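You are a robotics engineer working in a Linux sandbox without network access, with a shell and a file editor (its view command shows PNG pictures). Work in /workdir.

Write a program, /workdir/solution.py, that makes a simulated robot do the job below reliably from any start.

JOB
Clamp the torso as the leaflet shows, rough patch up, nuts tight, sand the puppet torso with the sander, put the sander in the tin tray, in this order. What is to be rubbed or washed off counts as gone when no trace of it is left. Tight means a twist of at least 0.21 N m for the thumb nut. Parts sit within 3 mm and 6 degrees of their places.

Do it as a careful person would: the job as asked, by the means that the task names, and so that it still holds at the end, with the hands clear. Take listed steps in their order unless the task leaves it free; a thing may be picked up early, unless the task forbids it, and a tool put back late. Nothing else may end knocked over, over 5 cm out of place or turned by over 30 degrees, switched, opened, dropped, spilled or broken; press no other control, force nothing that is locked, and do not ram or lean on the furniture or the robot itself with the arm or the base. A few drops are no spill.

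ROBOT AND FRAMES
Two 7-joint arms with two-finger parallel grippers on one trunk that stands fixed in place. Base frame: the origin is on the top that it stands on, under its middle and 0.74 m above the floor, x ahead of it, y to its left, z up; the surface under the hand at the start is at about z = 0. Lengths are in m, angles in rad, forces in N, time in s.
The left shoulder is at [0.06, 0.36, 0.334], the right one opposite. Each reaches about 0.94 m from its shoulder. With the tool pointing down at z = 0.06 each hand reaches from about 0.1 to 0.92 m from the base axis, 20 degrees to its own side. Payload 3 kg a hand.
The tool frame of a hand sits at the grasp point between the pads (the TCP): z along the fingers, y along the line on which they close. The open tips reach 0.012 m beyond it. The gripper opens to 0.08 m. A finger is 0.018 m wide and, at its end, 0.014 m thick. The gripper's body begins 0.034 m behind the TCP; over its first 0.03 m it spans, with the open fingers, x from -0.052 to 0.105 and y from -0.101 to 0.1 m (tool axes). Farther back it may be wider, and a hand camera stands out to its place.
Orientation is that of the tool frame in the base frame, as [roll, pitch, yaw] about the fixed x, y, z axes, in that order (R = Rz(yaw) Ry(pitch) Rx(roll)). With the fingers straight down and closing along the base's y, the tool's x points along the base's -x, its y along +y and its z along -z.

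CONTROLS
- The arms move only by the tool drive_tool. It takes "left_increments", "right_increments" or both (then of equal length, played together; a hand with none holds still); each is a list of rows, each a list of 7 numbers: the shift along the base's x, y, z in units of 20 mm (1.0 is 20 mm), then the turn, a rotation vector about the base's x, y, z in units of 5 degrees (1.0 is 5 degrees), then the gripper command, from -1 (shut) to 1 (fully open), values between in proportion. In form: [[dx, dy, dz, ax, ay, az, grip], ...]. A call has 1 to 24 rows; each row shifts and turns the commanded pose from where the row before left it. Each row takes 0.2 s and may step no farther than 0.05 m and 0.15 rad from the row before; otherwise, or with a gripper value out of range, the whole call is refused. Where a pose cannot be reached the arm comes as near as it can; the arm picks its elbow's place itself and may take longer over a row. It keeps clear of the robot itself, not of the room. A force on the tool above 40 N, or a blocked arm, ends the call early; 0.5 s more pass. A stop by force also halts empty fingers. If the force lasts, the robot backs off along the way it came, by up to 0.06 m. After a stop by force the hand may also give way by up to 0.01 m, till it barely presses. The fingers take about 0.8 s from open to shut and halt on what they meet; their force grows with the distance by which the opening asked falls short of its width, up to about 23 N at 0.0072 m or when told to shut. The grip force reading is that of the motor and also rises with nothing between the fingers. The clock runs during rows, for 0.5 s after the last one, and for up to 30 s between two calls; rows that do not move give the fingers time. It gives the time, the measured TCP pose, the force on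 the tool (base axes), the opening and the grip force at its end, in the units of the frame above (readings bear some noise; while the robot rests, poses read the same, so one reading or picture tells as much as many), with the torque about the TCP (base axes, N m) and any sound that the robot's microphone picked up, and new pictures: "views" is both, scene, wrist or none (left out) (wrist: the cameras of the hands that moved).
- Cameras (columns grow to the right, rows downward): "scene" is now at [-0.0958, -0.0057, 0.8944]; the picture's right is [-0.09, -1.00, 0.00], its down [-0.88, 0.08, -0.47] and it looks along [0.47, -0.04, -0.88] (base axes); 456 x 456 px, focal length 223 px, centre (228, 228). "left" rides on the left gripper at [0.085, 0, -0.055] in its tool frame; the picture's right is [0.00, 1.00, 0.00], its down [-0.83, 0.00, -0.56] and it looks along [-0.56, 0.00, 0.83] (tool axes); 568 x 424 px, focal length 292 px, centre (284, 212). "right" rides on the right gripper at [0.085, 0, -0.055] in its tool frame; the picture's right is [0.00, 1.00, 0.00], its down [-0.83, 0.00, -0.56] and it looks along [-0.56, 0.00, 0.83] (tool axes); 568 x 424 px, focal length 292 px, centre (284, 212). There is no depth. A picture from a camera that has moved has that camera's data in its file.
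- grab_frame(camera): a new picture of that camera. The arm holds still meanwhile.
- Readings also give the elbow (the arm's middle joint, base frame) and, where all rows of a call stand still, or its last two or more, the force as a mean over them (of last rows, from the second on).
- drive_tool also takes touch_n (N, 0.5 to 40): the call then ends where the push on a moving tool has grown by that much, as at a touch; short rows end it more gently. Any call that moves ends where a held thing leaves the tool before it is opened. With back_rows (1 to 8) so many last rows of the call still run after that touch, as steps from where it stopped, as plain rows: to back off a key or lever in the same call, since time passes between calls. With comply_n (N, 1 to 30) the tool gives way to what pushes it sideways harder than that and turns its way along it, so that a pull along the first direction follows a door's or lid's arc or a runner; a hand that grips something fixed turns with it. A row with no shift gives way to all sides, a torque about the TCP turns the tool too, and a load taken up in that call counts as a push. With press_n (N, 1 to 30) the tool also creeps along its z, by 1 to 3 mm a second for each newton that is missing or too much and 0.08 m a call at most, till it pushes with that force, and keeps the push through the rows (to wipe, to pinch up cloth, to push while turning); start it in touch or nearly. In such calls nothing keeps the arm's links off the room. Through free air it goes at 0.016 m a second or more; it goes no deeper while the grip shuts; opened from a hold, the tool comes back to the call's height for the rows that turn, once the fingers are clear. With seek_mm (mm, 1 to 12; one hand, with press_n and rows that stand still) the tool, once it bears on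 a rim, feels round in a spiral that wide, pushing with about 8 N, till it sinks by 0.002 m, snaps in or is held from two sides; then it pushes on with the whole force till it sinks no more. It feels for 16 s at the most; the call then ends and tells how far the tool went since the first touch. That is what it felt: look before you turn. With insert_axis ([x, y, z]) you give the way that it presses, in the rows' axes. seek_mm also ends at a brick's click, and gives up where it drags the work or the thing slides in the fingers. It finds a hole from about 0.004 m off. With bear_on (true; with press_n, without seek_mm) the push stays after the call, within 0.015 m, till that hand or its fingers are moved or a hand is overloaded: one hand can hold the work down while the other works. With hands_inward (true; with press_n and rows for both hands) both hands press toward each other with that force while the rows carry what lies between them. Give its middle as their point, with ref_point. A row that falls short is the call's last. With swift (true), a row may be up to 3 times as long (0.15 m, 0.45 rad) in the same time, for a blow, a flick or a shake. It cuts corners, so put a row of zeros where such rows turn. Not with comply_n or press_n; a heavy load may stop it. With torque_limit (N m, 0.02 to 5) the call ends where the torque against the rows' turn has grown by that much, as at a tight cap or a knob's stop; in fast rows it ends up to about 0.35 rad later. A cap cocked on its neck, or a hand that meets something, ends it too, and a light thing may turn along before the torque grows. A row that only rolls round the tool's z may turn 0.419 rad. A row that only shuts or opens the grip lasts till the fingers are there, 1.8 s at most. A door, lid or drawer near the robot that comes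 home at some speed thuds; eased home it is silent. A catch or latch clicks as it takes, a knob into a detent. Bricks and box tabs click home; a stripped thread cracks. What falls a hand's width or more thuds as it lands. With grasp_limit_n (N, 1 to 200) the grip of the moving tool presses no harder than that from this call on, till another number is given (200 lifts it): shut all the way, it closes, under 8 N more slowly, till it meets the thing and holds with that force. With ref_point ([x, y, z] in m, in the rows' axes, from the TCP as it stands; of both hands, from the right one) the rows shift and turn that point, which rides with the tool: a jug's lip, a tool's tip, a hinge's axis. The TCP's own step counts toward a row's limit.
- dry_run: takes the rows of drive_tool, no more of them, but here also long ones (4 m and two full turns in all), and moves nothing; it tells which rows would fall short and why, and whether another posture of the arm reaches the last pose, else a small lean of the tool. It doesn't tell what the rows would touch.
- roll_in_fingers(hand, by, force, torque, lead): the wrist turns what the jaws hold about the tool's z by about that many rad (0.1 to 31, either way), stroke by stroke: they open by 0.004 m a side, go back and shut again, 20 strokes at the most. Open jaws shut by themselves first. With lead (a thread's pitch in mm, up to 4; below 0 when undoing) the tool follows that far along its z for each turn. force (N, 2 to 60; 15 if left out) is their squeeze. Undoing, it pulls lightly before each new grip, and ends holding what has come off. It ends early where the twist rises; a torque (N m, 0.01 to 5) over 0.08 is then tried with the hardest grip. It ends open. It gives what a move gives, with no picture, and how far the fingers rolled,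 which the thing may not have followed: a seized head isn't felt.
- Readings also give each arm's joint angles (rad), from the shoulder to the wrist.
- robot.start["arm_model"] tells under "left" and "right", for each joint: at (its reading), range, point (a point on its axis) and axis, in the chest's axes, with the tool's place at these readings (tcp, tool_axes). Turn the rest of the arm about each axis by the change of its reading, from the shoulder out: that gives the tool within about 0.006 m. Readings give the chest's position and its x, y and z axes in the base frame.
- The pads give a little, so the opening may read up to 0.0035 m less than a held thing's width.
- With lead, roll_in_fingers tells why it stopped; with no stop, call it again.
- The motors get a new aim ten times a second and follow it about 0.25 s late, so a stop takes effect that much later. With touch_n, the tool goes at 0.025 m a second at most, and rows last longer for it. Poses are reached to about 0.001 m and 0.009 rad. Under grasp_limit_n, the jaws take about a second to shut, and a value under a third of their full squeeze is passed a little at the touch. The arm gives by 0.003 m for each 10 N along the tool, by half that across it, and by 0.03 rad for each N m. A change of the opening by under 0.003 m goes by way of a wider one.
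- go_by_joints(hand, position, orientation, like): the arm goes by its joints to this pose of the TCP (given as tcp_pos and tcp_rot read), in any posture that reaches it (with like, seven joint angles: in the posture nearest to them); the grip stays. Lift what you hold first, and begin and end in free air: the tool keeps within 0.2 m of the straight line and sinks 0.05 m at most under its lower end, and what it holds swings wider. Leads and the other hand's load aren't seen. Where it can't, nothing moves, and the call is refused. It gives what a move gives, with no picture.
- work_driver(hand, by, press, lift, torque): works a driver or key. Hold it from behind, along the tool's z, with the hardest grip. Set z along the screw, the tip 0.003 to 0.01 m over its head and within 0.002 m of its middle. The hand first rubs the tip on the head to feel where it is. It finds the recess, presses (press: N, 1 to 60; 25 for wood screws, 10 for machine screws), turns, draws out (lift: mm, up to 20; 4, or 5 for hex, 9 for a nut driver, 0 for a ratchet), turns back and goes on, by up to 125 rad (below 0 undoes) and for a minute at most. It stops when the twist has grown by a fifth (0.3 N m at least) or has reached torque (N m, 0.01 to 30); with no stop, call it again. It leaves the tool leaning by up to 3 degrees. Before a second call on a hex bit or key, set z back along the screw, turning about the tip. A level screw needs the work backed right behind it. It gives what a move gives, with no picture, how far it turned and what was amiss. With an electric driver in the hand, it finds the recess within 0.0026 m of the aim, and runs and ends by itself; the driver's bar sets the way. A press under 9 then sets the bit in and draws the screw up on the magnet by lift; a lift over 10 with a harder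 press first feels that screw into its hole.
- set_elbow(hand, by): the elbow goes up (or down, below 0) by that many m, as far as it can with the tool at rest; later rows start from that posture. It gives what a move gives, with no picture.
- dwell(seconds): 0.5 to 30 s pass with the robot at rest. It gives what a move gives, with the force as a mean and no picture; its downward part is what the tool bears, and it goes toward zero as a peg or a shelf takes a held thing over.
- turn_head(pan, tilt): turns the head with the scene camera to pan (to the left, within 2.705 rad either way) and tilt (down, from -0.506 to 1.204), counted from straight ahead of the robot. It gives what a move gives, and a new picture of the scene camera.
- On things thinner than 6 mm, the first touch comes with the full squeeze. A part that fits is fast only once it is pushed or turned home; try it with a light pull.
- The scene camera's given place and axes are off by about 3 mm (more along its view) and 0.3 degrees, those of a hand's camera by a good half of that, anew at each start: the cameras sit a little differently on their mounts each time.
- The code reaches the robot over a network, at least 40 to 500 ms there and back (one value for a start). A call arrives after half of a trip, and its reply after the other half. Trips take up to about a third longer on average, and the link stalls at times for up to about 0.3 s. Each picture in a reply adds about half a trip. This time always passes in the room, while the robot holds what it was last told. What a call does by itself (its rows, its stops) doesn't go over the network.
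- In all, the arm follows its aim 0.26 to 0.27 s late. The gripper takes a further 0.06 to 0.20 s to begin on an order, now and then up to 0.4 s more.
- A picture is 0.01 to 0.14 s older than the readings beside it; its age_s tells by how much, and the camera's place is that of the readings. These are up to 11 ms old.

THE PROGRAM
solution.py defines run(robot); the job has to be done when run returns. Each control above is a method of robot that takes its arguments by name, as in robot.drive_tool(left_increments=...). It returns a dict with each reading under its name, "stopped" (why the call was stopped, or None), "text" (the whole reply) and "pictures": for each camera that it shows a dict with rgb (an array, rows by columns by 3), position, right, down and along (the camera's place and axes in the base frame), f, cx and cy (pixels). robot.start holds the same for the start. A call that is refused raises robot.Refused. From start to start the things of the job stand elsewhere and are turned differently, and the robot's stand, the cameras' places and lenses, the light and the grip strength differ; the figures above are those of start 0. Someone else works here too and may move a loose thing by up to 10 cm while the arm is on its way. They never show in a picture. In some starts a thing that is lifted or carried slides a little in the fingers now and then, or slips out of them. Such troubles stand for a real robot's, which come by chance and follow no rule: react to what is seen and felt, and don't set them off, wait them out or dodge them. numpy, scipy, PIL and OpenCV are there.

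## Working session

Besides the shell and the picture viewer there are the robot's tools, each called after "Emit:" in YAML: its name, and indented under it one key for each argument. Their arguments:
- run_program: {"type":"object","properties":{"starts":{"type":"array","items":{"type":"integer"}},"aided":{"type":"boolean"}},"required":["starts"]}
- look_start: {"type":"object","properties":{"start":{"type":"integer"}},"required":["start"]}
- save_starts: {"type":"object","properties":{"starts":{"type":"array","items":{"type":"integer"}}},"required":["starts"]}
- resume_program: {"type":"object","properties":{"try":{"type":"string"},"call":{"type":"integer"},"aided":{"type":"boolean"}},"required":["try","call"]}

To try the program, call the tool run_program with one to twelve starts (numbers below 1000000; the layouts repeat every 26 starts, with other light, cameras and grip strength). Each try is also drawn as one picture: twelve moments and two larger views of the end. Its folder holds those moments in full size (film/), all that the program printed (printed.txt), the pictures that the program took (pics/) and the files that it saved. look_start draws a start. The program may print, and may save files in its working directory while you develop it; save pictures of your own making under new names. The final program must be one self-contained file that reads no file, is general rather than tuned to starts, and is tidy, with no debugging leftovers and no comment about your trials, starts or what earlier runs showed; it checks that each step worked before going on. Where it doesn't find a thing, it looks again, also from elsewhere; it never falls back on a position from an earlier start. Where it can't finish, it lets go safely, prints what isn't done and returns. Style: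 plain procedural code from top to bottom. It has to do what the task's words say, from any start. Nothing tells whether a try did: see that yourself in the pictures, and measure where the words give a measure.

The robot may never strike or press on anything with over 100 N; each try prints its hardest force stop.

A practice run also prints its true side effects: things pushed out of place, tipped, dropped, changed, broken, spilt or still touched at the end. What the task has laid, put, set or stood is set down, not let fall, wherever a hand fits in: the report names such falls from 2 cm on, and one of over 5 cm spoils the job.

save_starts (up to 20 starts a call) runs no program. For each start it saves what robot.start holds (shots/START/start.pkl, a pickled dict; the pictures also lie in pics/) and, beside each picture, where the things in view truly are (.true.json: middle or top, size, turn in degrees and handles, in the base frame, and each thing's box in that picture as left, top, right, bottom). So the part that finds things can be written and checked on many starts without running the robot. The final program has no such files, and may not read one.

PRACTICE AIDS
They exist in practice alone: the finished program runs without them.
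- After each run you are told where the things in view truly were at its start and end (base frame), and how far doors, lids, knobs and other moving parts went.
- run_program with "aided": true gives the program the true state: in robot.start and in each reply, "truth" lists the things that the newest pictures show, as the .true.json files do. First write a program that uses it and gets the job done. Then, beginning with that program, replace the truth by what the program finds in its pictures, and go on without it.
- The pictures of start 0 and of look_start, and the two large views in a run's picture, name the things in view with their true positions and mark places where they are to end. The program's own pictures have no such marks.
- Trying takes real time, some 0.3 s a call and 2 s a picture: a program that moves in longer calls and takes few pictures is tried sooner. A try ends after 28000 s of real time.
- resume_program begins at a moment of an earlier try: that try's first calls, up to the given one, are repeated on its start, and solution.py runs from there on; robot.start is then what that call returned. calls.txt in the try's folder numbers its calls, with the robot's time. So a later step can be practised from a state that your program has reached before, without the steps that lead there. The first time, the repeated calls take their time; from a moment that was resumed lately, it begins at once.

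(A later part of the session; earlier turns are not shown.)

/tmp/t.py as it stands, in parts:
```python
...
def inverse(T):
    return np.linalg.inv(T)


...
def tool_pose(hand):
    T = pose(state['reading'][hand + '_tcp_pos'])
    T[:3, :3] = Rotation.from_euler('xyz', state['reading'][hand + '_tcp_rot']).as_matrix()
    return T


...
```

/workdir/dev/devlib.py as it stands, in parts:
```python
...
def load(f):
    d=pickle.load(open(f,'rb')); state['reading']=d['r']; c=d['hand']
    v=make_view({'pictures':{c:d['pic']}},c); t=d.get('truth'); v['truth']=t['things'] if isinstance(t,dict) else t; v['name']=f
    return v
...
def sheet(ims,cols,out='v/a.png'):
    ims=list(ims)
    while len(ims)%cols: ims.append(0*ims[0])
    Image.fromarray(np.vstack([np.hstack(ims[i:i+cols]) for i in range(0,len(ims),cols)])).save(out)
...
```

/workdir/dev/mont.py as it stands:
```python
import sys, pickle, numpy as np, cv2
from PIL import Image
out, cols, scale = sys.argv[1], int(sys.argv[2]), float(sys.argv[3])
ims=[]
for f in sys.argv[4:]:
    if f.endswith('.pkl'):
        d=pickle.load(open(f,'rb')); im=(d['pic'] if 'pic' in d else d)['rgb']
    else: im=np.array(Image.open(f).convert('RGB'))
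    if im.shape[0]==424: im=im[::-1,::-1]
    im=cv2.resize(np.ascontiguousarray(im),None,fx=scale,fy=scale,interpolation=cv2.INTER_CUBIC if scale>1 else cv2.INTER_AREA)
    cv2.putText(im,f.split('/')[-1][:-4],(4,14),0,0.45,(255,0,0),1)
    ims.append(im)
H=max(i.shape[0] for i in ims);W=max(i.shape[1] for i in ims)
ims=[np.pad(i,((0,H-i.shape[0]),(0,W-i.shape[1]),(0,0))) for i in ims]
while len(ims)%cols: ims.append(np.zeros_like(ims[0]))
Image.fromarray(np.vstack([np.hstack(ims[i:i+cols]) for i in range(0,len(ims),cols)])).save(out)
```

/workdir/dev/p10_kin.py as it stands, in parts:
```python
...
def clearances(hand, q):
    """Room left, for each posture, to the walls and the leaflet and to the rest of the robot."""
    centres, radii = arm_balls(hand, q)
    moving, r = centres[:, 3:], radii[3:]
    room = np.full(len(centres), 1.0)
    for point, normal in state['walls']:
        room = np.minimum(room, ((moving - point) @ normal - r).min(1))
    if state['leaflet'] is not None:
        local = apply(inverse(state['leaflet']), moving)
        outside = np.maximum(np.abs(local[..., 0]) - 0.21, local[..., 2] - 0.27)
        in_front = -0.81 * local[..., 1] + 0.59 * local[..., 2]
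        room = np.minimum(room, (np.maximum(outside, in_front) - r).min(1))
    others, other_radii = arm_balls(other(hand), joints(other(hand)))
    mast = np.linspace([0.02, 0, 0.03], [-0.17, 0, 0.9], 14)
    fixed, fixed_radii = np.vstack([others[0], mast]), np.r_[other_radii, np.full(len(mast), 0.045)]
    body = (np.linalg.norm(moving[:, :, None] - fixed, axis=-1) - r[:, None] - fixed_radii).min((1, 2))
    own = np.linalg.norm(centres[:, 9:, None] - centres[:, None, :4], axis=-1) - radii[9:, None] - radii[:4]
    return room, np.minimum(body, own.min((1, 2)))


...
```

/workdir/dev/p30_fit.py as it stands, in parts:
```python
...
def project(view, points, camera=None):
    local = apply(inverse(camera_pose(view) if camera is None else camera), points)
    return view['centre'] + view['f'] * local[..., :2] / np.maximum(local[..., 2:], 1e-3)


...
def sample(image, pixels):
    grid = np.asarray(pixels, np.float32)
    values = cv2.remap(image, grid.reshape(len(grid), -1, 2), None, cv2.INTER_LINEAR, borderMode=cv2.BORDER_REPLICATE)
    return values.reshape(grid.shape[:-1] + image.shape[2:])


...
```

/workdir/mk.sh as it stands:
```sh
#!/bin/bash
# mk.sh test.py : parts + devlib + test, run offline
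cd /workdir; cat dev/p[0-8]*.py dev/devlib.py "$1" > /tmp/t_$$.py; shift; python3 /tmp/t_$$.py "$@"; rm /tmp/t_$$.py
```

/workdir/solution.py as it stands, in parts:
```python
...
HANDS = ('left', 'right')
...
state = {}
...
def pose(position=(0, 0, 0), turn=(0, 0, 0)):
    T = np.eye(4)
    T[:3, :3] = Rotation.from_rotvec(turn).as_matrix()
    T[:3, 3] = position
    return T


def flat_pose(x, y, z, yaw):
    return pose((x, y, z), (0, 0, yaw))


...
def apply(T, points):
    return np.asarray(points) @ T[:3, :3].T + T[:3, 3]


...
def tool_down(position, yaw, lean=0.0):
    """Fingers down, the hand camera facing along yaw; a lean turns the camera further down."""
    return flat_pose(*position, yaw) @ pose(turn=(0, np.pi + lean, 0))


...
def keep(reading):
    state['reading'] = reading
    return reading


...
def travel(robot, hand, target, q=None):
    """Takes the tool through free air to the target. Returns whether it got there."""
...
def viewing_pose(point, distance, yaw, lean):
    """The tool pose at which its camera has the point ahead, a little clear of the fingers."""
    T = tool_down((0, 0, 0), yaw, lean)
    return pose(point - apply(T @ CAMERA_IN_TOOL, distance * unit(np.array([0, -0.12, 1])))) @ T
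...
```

View /workdir/v/a.png

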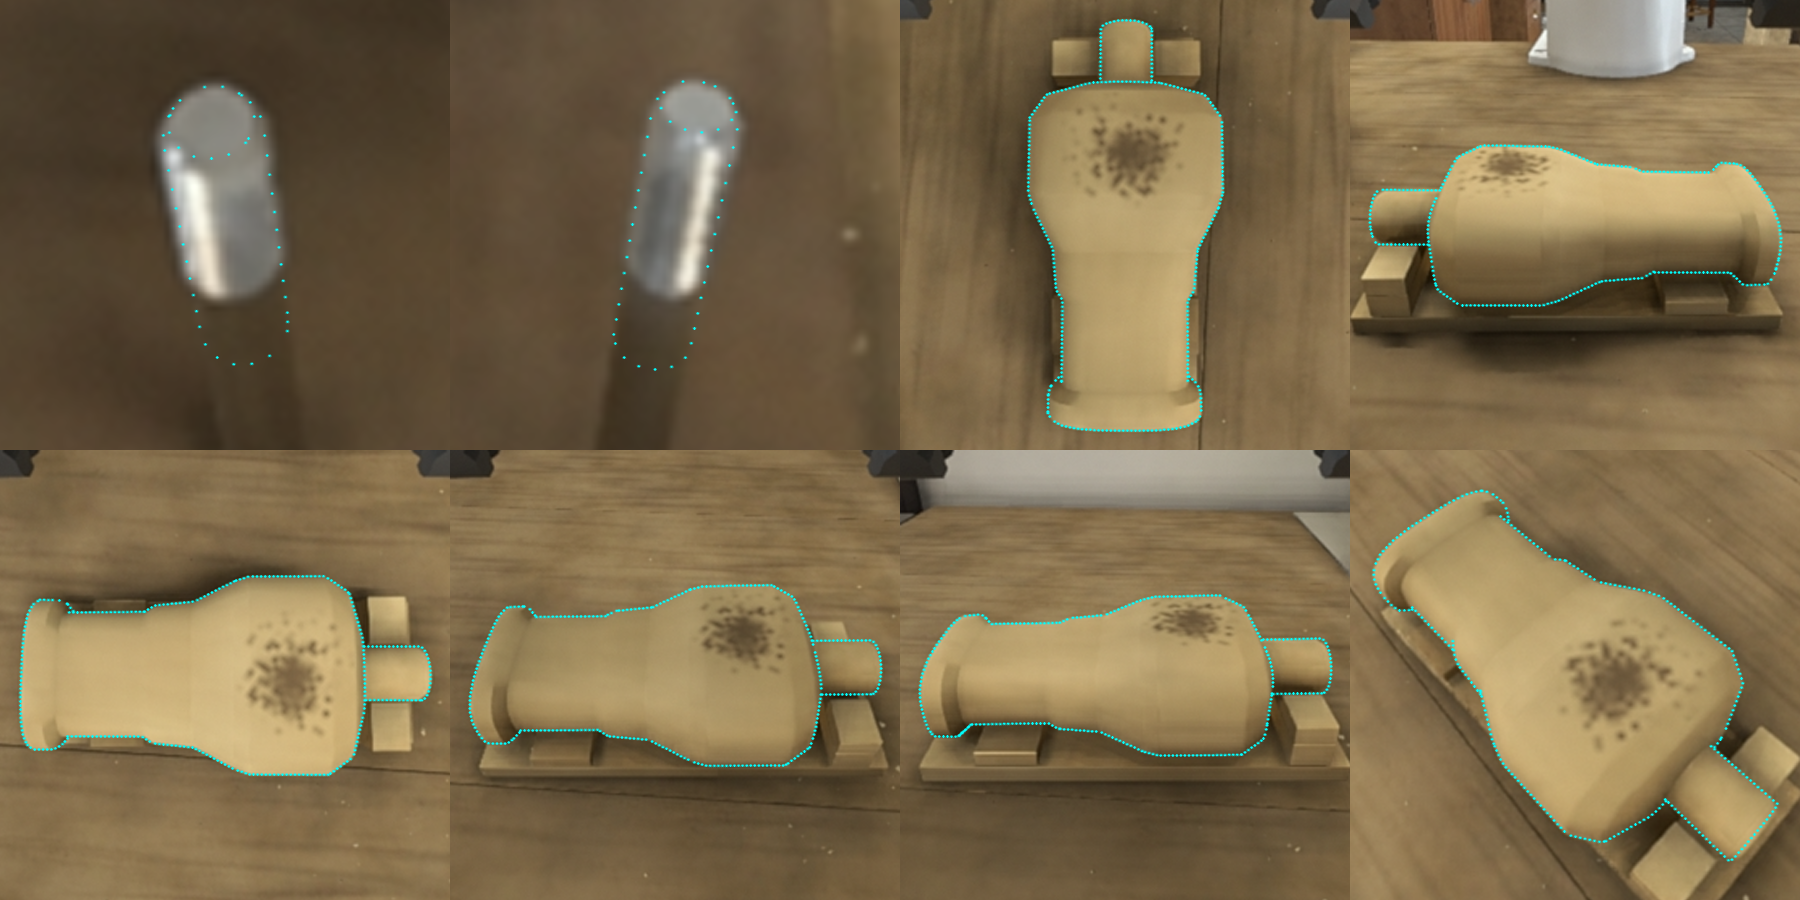

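```bash
cd /workdir
cat > dev/exlib.py <<'E'
import pickle, time
np.set_printoptions(precision=4,suppress=True,linewidth=170)
def snap(robot, cam, name):
    r = keep(robot.grab_frame(camera=cam))
    pickle.dump({'pic': r['pictures'][cam], 'truth': r.get('truth'), 'r': {k: v for k, v in r.items() if k not in ('pictures','text','truth')}, 'hand':cam}, open(f'{name}.pkl', 'wb'))
    return r
def things(r):
    t=r['truth']
    return t['things'] if isinstance(t,dict) else t
def setup0(robot):
    state.update(arm_model=robot.start['arm_model'],reading=robot.start,walls=[],leaflet=None,grip={'left':1,'right':1},load={h:np.zeros((0,3)) for h in HANDS},camera_error={c:np.eye(4) for c in ('left','right','scene')})
    F=flat_pose(0.623,-0.128,0,np.radians(-98))@pose((0,-0.0965,0))
    state['leaflet']=F
    state['walls']=[(apply(F,(0,0.195,0)),-F[:3,1]),(apply(F,(0.52,0,0)),-F[:3,0])]
E
python3 - <<'E'
s=open('/workdir/dev/p10_kin.py').read()
s=s.replace("in_front = -0.81 * local[..., 1] + 0.59 * local[..., 2]","in_front = -0.87 * local[..., 1] + 0.49 * local[..., 2]")
open('/workdir/dev/p10_kin.py','w').write(s)
E
cat > dev/ex7.py <<'E'
def run(robot):
    setup0(robot)
    A=tool_down((0.38,0.12,0.25),0)
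    print(travel(robot,'left',A))
    t=viewing_pose(np.array([0.36,0.12,0.30]),0.33,np.pi/2,-0.95)
    print(travel(robot,'right',t))
    for k,y in enumerate([0,np.pi/2,-np.pi/2]):
        print(travel(robot,'left',tool_down((0.38,0.12,0.25),y)))
        snap(robot,'right',f'hand{k}')
E
cat dev/p[0-3]*.py dev/exlib.py dev/ex7.py > solution.py
```

```text
(no output)
```

Emit:
run_program:
  starts: [0]
  aided: true

```text
start 0: the program crashed; ended at 6 s after 4 calls; force stops 0; side effects: none; picture: runs/012_start0/film.png
truly, at the start (base frame, m): waist cradle middle [0.262, 0.109, 0.017], turned -71.0 degrees; puppet torso middle [0.419, 0.271, 0.031], turned -96.0 degrees; clamp bar middle [0.151, -0.12, 0.013], turned 132.0 degrees; thumb nut middle [0.195, 0.037, 0.009], turned -43.0 degrees; thumb nut middle [0.197, -0.289, 0.009], turned 11.0 degrees; sander middle [0.24, -0.214, 0.016], turned 145.0 degrees; jig tray top [0.386, -0.406, 0.004], turned -67.0 degrees; leaflet middle [0.623, -0.128, 0.133], turned -98.0 degrees; tin tray middle [0.386, -0.406, 0.009], turned -67.0 degrees; torso rest middle [0.419, 0.272, 0.014], turned -96.0 degrees
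truly, at the end (base frame, m): waist cradle middle [0.262, 0.109, 0.017], turned -71.0 degrees; puppet torso middle [0.419, 0.271, 0.031], turned -96.0 degrees; clamp bar middle [0.151, -0.12, 0.013], turned 132.0 degrees; thumb nut middle [0.195, 0.037, 0.009], turned -43.0 degrees; thumb nut middle [0.197, -0.289, 0.009], turned 11.0 degrees; sander middle [0.24, -0.214, 0.016], turned 145.0 degrees; jig tray top [0.386, -0.406, 0.004], turned -67.0 degrees; torso rest middle [0.419, 0.272, 0.014], turned -96.0 degrees; leaflet middle [0.623, -0.128, 0.133], turned -98.0 degrees
True
True
True
Traceback (most recent call last):
  File "solution.py", line 556, in run
    print(travel(robot,'left',tool_down((0.38,0.12,0.25),y)))
          ~~~~~~^^^^^^^^^^^^^^^^^^^^^^^^^^^^^^^^^^^^^^^^^^^^
  File "solution.py", line 302, in travel
    for end in ([] if q is None else [q]) + best_postures(hand, target):
                                            ~~~~~~~~~~~~~^^^^^^^^^^^^^^
  File "solution.py", line 295, in best_postures
    q, cost = postures(hand, target)
              ~~~~~~~~^^^^^^^^^^^^^^
  File "solution.py", line 175, in postures
    seeds = np.stack(seeds + [np.tile(joints(hand), (len(targets), 1))], 1)
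                                      ~~~~~~^^^^^^
  File "solution.py", line 109, in joints
    return np.array(state['reading'][hand + '_joint angles'], float)
                    ~~~~~~~~~~~~~~~~^^^^^^^^^^^^^^^^^^^^^^^^
KeyError: 'left_joint angles'
```

```bash
cd /workdir; cat > dev/t7.py <<'E'
ims=[]
for k in range(3):
    v=load(f'runs/012_start0/hand{k}.pkl'); T=tool_pose('left')
    a,b=np.meshgrid(np.arange(-0.14,0.14,0.0005),np.arange(-0.24,0.04,0.0005))
    P=np.stack([a,0*a,b],-1) if k==0 else np.stack([0*a,a,b],-1)
    im=sample(v['rgb'],project(v,apply(T,P))).copy()
    for i in range(0,560,40):
        im[i,::4]=(255,255,0); im[::4,i]=(255,255,0); cv2.putText(im,str(int(round(-240+i/2))),(0,i),0,0.4,(255,0,0)); cv2.putText(im,str(int(round(-140+i/2))),(i,550),0,0.4,(255,0,0))
    ims.append(im); print(apply(inverse(T),v['given'][:3,3]))
sheet(ims,3)
E
./mk.sh dev/t7.py
```

```text
Traceback (most recent call last):
  File "/tmp/t_2219.py", line 583, in <module>
    v=load(f'runs/012_start0/hand{k}.pkl'); T=tool_pose('left')
  File "/tmp/t_2219.py", line 541, in load
    v=make_view({'pictures':{c:d['pic']}},c); t=d.get('truth'); v['truth']=t['things'] if isinstance(t,dict) else t; v['name']=f
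  File "/tmp/t_2219.py", line 402, in make_view
    view.update(tool=tool_pose(camera), gap=finger_gap(camera))
                     ~~~~~~~~~^^^^^^^^
  File "/tmp/t_2219.py", line 192, in tool_pose
    T = pose(state['reading'][hand + '_tcp_pos'])
             ~~~~~~~~~~~~~~~~^^^^^^^^^^^^^^^^^^^
KeyError: 'right_tcp_pos'
```

View /workdir/v/a.png

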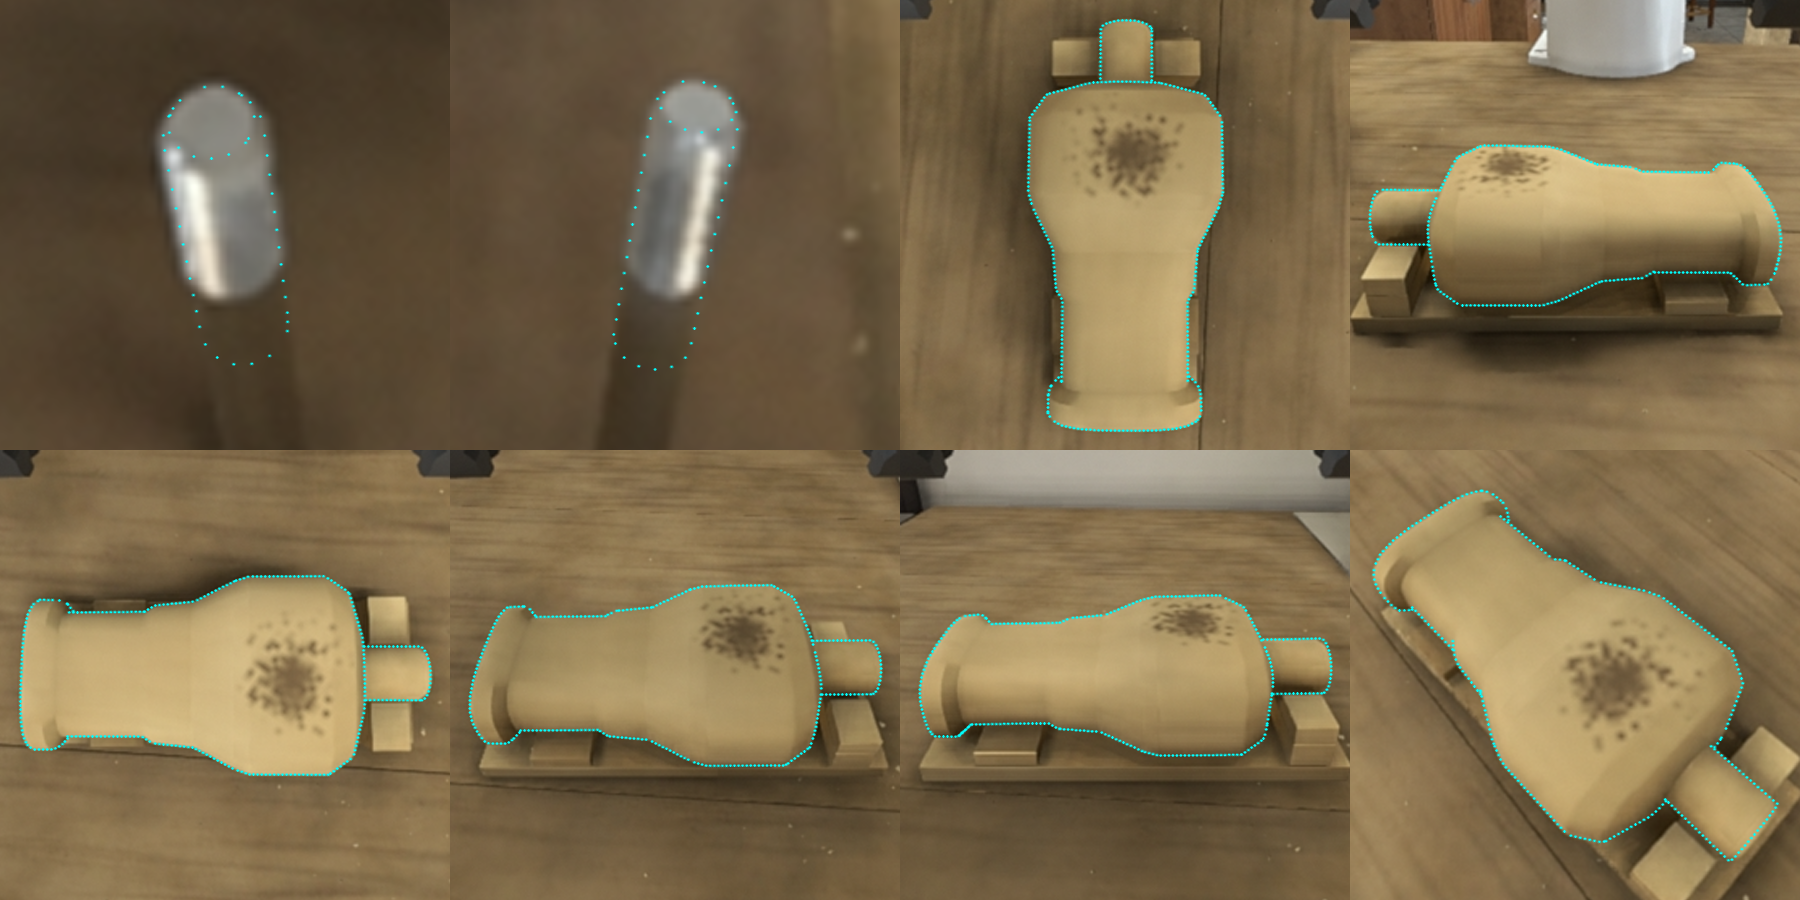

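```bash
cd /workdir && ls -la . dev && cat dev/p00_head.py dev/p10_kin.py
```

```text
.:
total 72
drwxr-xr-x  8 agent agent  4096 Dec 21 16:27 .
drwxr-xr-x 22 root  root   4096 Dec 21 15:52 ..
drwxr-xr-x  2 agent agent  4096 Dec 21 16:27 dev
-rwxr-xr-x  1 agent agent   182 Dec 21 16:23 mk.sh
-rw-r--r--  1 agent agent   849 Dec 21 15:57 montage.py
drwxr-xr-x  2 agent agent  4096 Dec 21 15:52 pics
drwxr-xr-x 35 agent agent  4096 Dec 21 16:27 runs
drwxr-xr-x 28 agent agent  4096 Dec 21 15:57 shots
-rw-r--r--  1 agent agent 25950 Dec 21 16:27 solution.py
drwxr-xr-x  3 agent agent  4096 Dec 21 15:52 start0
drwxr-xr-x  2 agent agent  4096 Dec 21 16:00 v

dev:
total 124
drwxr-xr-x 2 agent agent  4096 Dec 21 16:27 .
drwxr-xr-x 8 agent agent  4096 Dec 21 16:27 ..
-rw-r--r-- 1 agent agent   625 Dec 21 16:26 cam010.pk
-rw-r--r-- 1 agent agent  2913 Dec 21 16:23 devlib.py
-rw-r--r-- 1 agent agent  1483 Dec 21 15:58 ex1.py
-rw-r--r-- 1 agent agent  1835 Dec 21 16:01 ex2.py
-rw-r--r-- 1 agent agent  1905 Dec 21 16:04 ex3.py
-rw-r--r-- 1 agent agent  2586 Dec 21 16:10 ex4.py
-rw-r--r-- 1 agent agent  2233 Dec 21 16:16 ex5.py
-rw-r--r-- 1 agent agent   895 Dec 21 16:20 ex6.py
-rw-r--r-- 1 agent agent   358 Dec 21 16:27 ex7.py
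-rw-r--r-- 1 agent agent   849 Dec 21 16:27 exlib.py
-rw-r--r-- 1 agent agent  1831 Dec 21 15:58 lib0.py
-rw-r--r-- 1 agent agent   989 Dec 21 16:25 models_dev.py
-rw-r--r-- 1 agent agent   858 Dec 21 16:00 mont.py
-rw-r--r-- 1 agent agent  1514 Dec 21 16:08 p00_head.py
-rw-r--r-- 1 agent agent  5909 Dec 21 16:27 p10_kin.py
-rw-r--r-- 1 agent agent  6469 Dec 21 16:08 p20_move.py
-rw-r--r-- 1 agent agent 10851 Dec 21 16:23 p30_fit.py
-rw-r--r-- 1 agent agent   916 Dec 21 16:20 t2.py
-rw-r--r-- 1 agent agent   921 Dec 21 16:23 t3.py
-rw-r--r-- 1 agent agent  2556 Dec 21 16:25 t4.py
-rw-r--r-- 1 agent agent  2978 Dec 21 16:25 t5.py
-rw-r--r-- 1 agent agent  2890 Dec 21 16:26 t6.py
-rw-r--r-- 1 agent agent   577 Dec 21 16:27 t7.py
-rw-r--r-- 1 agent agent   870 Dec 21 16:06 t_kin.py
-rw-r--r-- 1 agent agent  1014 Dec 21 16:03 topview.py
"""Clamp the puppet torso in its jig, sand its rough patch and put the sander in the tin tray."""
import cv2
import numpy as np
from scipy import ndimage
from scipy.sparse.csgraph import shortest_path
from scipy.spatial import cKDTree
from scipy.spatial.transform import Rotation

HANDS = ('left', 'right')
UP = np.array([0.0, 0.0, 1.0])
state = {}


class Trouble(Exception):
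    """A step could not be finished."""


# ---------------------------------------------------------------- poses (4 x 4 matrices)

def pose(position=(0, 0, 0), turn=(0, 0, 0)):
    T = np.eye(4)
    T[:3, :3] = Rotation.from_rotvec(turn).as_matrix()
    T[:3, 3] = position
    return T


def flat_pose(x, y, z, yaw):
    return pose((x, y, z), (0, 0, yaw))


def inverse(T):
    return np.linalg.inv(T)


def apply(T, points):
    return np.asarray(points) @ T[:3, :3].T + T[:3, 3]


def raised(T, height):
    return pose((0, 0, height)) @ T


def yaw_of(T):
    return np.arctan2(T[1, 0], T[0, 0])


def turn_of(T):
    return Rotation.from_matrix(T[:3, :3]).as_rotvec()


def gap_between(A, B):
    """Distance and angle between two poses."""
    return np.linalg.norm(A[:3, 3] - B[:3, 3]), np.linalg.norm(turn_of(inverse(A) @ B))


def unit(v):
    return v / np.maximum(np.linalg.norm(v, axis=-1, keepdims=True), 1e-12)


def tool_down(position, yaw, lean=0.0):
    """Fingers down, the hand camera facing along yaw; a lean turns the camera further down."""
    return flat_pose(*position, yaw) @ pose(turn=(0, np.pi + lean, 0))


# ---------------------------------------------------------------- the arms and the room

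HAND_BALLS = np.array([[0, 0.075, -0.062, 0.035], [0, -0.075, -0.062, 0.035], [0, 0, -0.085, 0.05],
                       [0.085, 0, -0.065, 0.03], [0, 0.045, -0.01, 0.015], [0, -0.045, -0.01, 0.015],
                       [0, 0, -0.15, 0.055], [0, 0, -0.25, 0.055]])


def arm_frames(hand, q):
    """Joint points, joint axes and tool poses for a batch of joint angles."""
    model = state['arm_model'][hand]
    q = np.atleast_2d(q)
    R = np.tile(np.eye(3), (len(q), 1, 1))
    t = np.tile(np.array(state['reading']['chest position'], float), (len(q), 1))
    points, axes = [], []
    for j in range(7):
        point, axis = np.array(model['point'][j]), unit(np.array(model['axis'][j]))
        points.append(R @ point + t)
        axes.append(R @ axis)
        K = np.cross(np.eye(3), axis)
        angle = (q[:, j] - model['at'][j])[:, None, None]
        R = R @ (np.eye(3) + np.sin(angle) * K + (1 - np.cos(angle)) * (K @ K))
        t = points[-1] - R @ point
    tool = np.tile(np.eye(4), (len(q), 1, 1))
    tool[:, :3, :3] = R @ np.array(model['tool_axes']).T
    tool[:, :3, 3] = R @ np.array(model['tcp']) + t
    return np.stack(points, 1), np.stack(axes, 1), tool


def arm_balls(hand, q):
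    """Balls that cover the arm (from the shoulder out) and the hand: centres and radii."""
    points, _, tool = arm_frames(hand, q)
    shoulder, upper, elbow, wrist = points[:, 1], points[:, 2], points[:, 3], points[:, 4]
    links = [shoulder - 0.24 * UP, shoulder - 0.12 * UP, shoulder, (2 * shoulder + upper) / 3, (shoulder + 2 * upper) / 3,
             elbow, (3 * elbow + wrist) / 4, (elbow + wrist) / 2, (elbow + 3 * wrist) / 4, wrist]
    hand_centres = np.einsum('nij,kj->nki', tool[:, :3, :3], HAND_BALLS[:, :3]) + tool[:, None, :3, 3]
    radii = np.r_[0.085, 0.07, 0.1, 0.08, 0.075, 0.1, 0.085, 0.075, 0.07, 0.085, HAND_BALLS[:, 3]]
    return np.concatenate([np.stack(links, 1), hand_centres], 1), radii


def other(hand):
    return HANDS[hand == 'left']


def joints(hand):
    return np.array(state['reading'][hand + '_joint angles'], float)


def clearances(hand, q):
    """Room left, for each posture, to the walls and the leaflet and to the rest of the robot."""
    centres, radii = arm_balls(hand, q)
    moving, r = centres[:, 3:], radii[3:]
    room = np.full(len(centres), 1.0)
    for point, normal in state['walls']:
        room = np.minimum(room, ((moving - point) @ normal - r).min(1))
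    if state['leaflet'] is not None:
        local = apply(inverse(state['leaflet']), moving)
        outside = np.maximum(np.abs(local[..., 0]) - 0.21, local[..., 2] - 0.27)
        in_front = -0.87 * local[..., 1] + 0.49 * local[..., 2]
        room = np.minimum(room, (np.maximum(outside, in_front) - r).min(1))
    others, other_radii = arm_balls(other(hand), joints(other(hand)))
    mast = np.linspace([0.02, 0, 0.03], [-0.17, 0, 0.9], 14)
    fixed, fixed_radii = np.vstack([others[0], mast]), np.r_[other_radii, np.full(len(mast), 0.045)]
    body = (np.linalg.norm(moving[:, :, None] - fixed, axis=-1) - r[:, None] - fixed_radii).min((1, 2))
    own = np.linalg.norm(centres[:, 9:, None] - centres[:, None, :4], axis=-1) - radii[9:, None] - radii[:4]
    return room, np.minimum(body, own.min((1, 2)))


def solve_joints(hand, targets, seeds):
    """Joint angles near the seeds for the tool poses, and whether each pose is reached."""
    low, high = np.array(state['arm_model'][hand]['range']).T
    q = np.clip(seeds, low, high)
    for _ in range(30):
        points, axes, tool = arm_frames(hand, q)
        turn = Rotation.from_matrix(targets[:, :3, :3] @ tool[:, :3, :3].transpose(0, 2, 1)).as_rotvec()
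        error = np.hstack([targets[:, :3, 3] - tool[:, :3, 3], 0.3 * turn])
        size = np.linalg.norm(error, axis=1)
        if size.max() < 2e-4:
            break
        J = np.concatenate([np.cross(axes, tool[:, None, :3, 3] - points), 0.3 * axes], 2)
        J *= np.clip(np.minimum(q - low, high - q) / 0.15, 0.2, 1)[:, :, None]
        error *= np.minimum(1, 0.15 / np.maximum(size, 1e-9))[:, None]
        step = J @ np.linalg.solve(J.transpose(0, 2, 1) @ J + 2e-4 * np.eye(6), error[:, :, None])
        q = np.clip(q + step[:, :, 0] * np.clip(np.minimum(q - low, high - q) / 0.15, 0.2, 1), low, high)
    return q, size < 1.5e-3


def posture_cost(hand, q):
    """Low for roomy postures with the elbow up; infinite for those that don't fit."""
    low, high = np.array(state['arm_model'][hand]['range']).T
    spare = np.minimum(q - low, high - q)
    room, body = clearances(hand, q)
    elbow_height = arm_frames(hand, q)[0][:, 3, 2]
    cost = (np.maximum(0, 1 - spare / 0.3) ** 2).sum(1) * 3 + np.maximum(0, 1 - room / 0.06) ** 2 * 4
    cost += np.maximum(0, 1 - body / 0.07) ** 2 * 4 + 0.15 * q[:, 2] ** 2 + 0.1 * q[:, 4] ** 2
    cost += 6 * np.maximum(0, 0.5 - elbow_height)
    return np.where((spare.min(1) < 0.03) | (room < 0.008) | (body < 0.005), np.inf, cost)


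def postures(hand, targets):
    """For each tool pose a few postures and their costs."""
    targets = np.array(targets).reshape(-1, 4, 4)
    model = state['arm_model'][hand]
    way = -np.sign(model['axis'][0][2] * -1)
    reach = targets[:, :2, 3] - np.array(model['point'][0][:2])
    bearing = np.arctan2(reach[:, 1], reach[:, 0]) * way
    seeds = []
    for swivel in (-1.0, -0.5, 0.0, 0.5, 1.0):
        for roll in (-2.4, -0.8, 0.8):
            seeds.append(np.tile([-swivel, 0.1, swivel, 2.3, 0, 0.8, roll], (len(targets), 1)))
            seeds[-1][:, 0] += bearing
    seeds = np.stack(seeds + [np.tile(joints(hand), (len(targets), 1))], 1)
    q, reached = solve_joints(hand, np.repeat(targets, seeds.shape[1], 0), seeds.reshape(-1, 7))
    cost = np.where(reached, posture_cost(hand, q), np.inf)
    return q.reshape(seeds.shape), cost.reshape(seeds.shape[:2])
```

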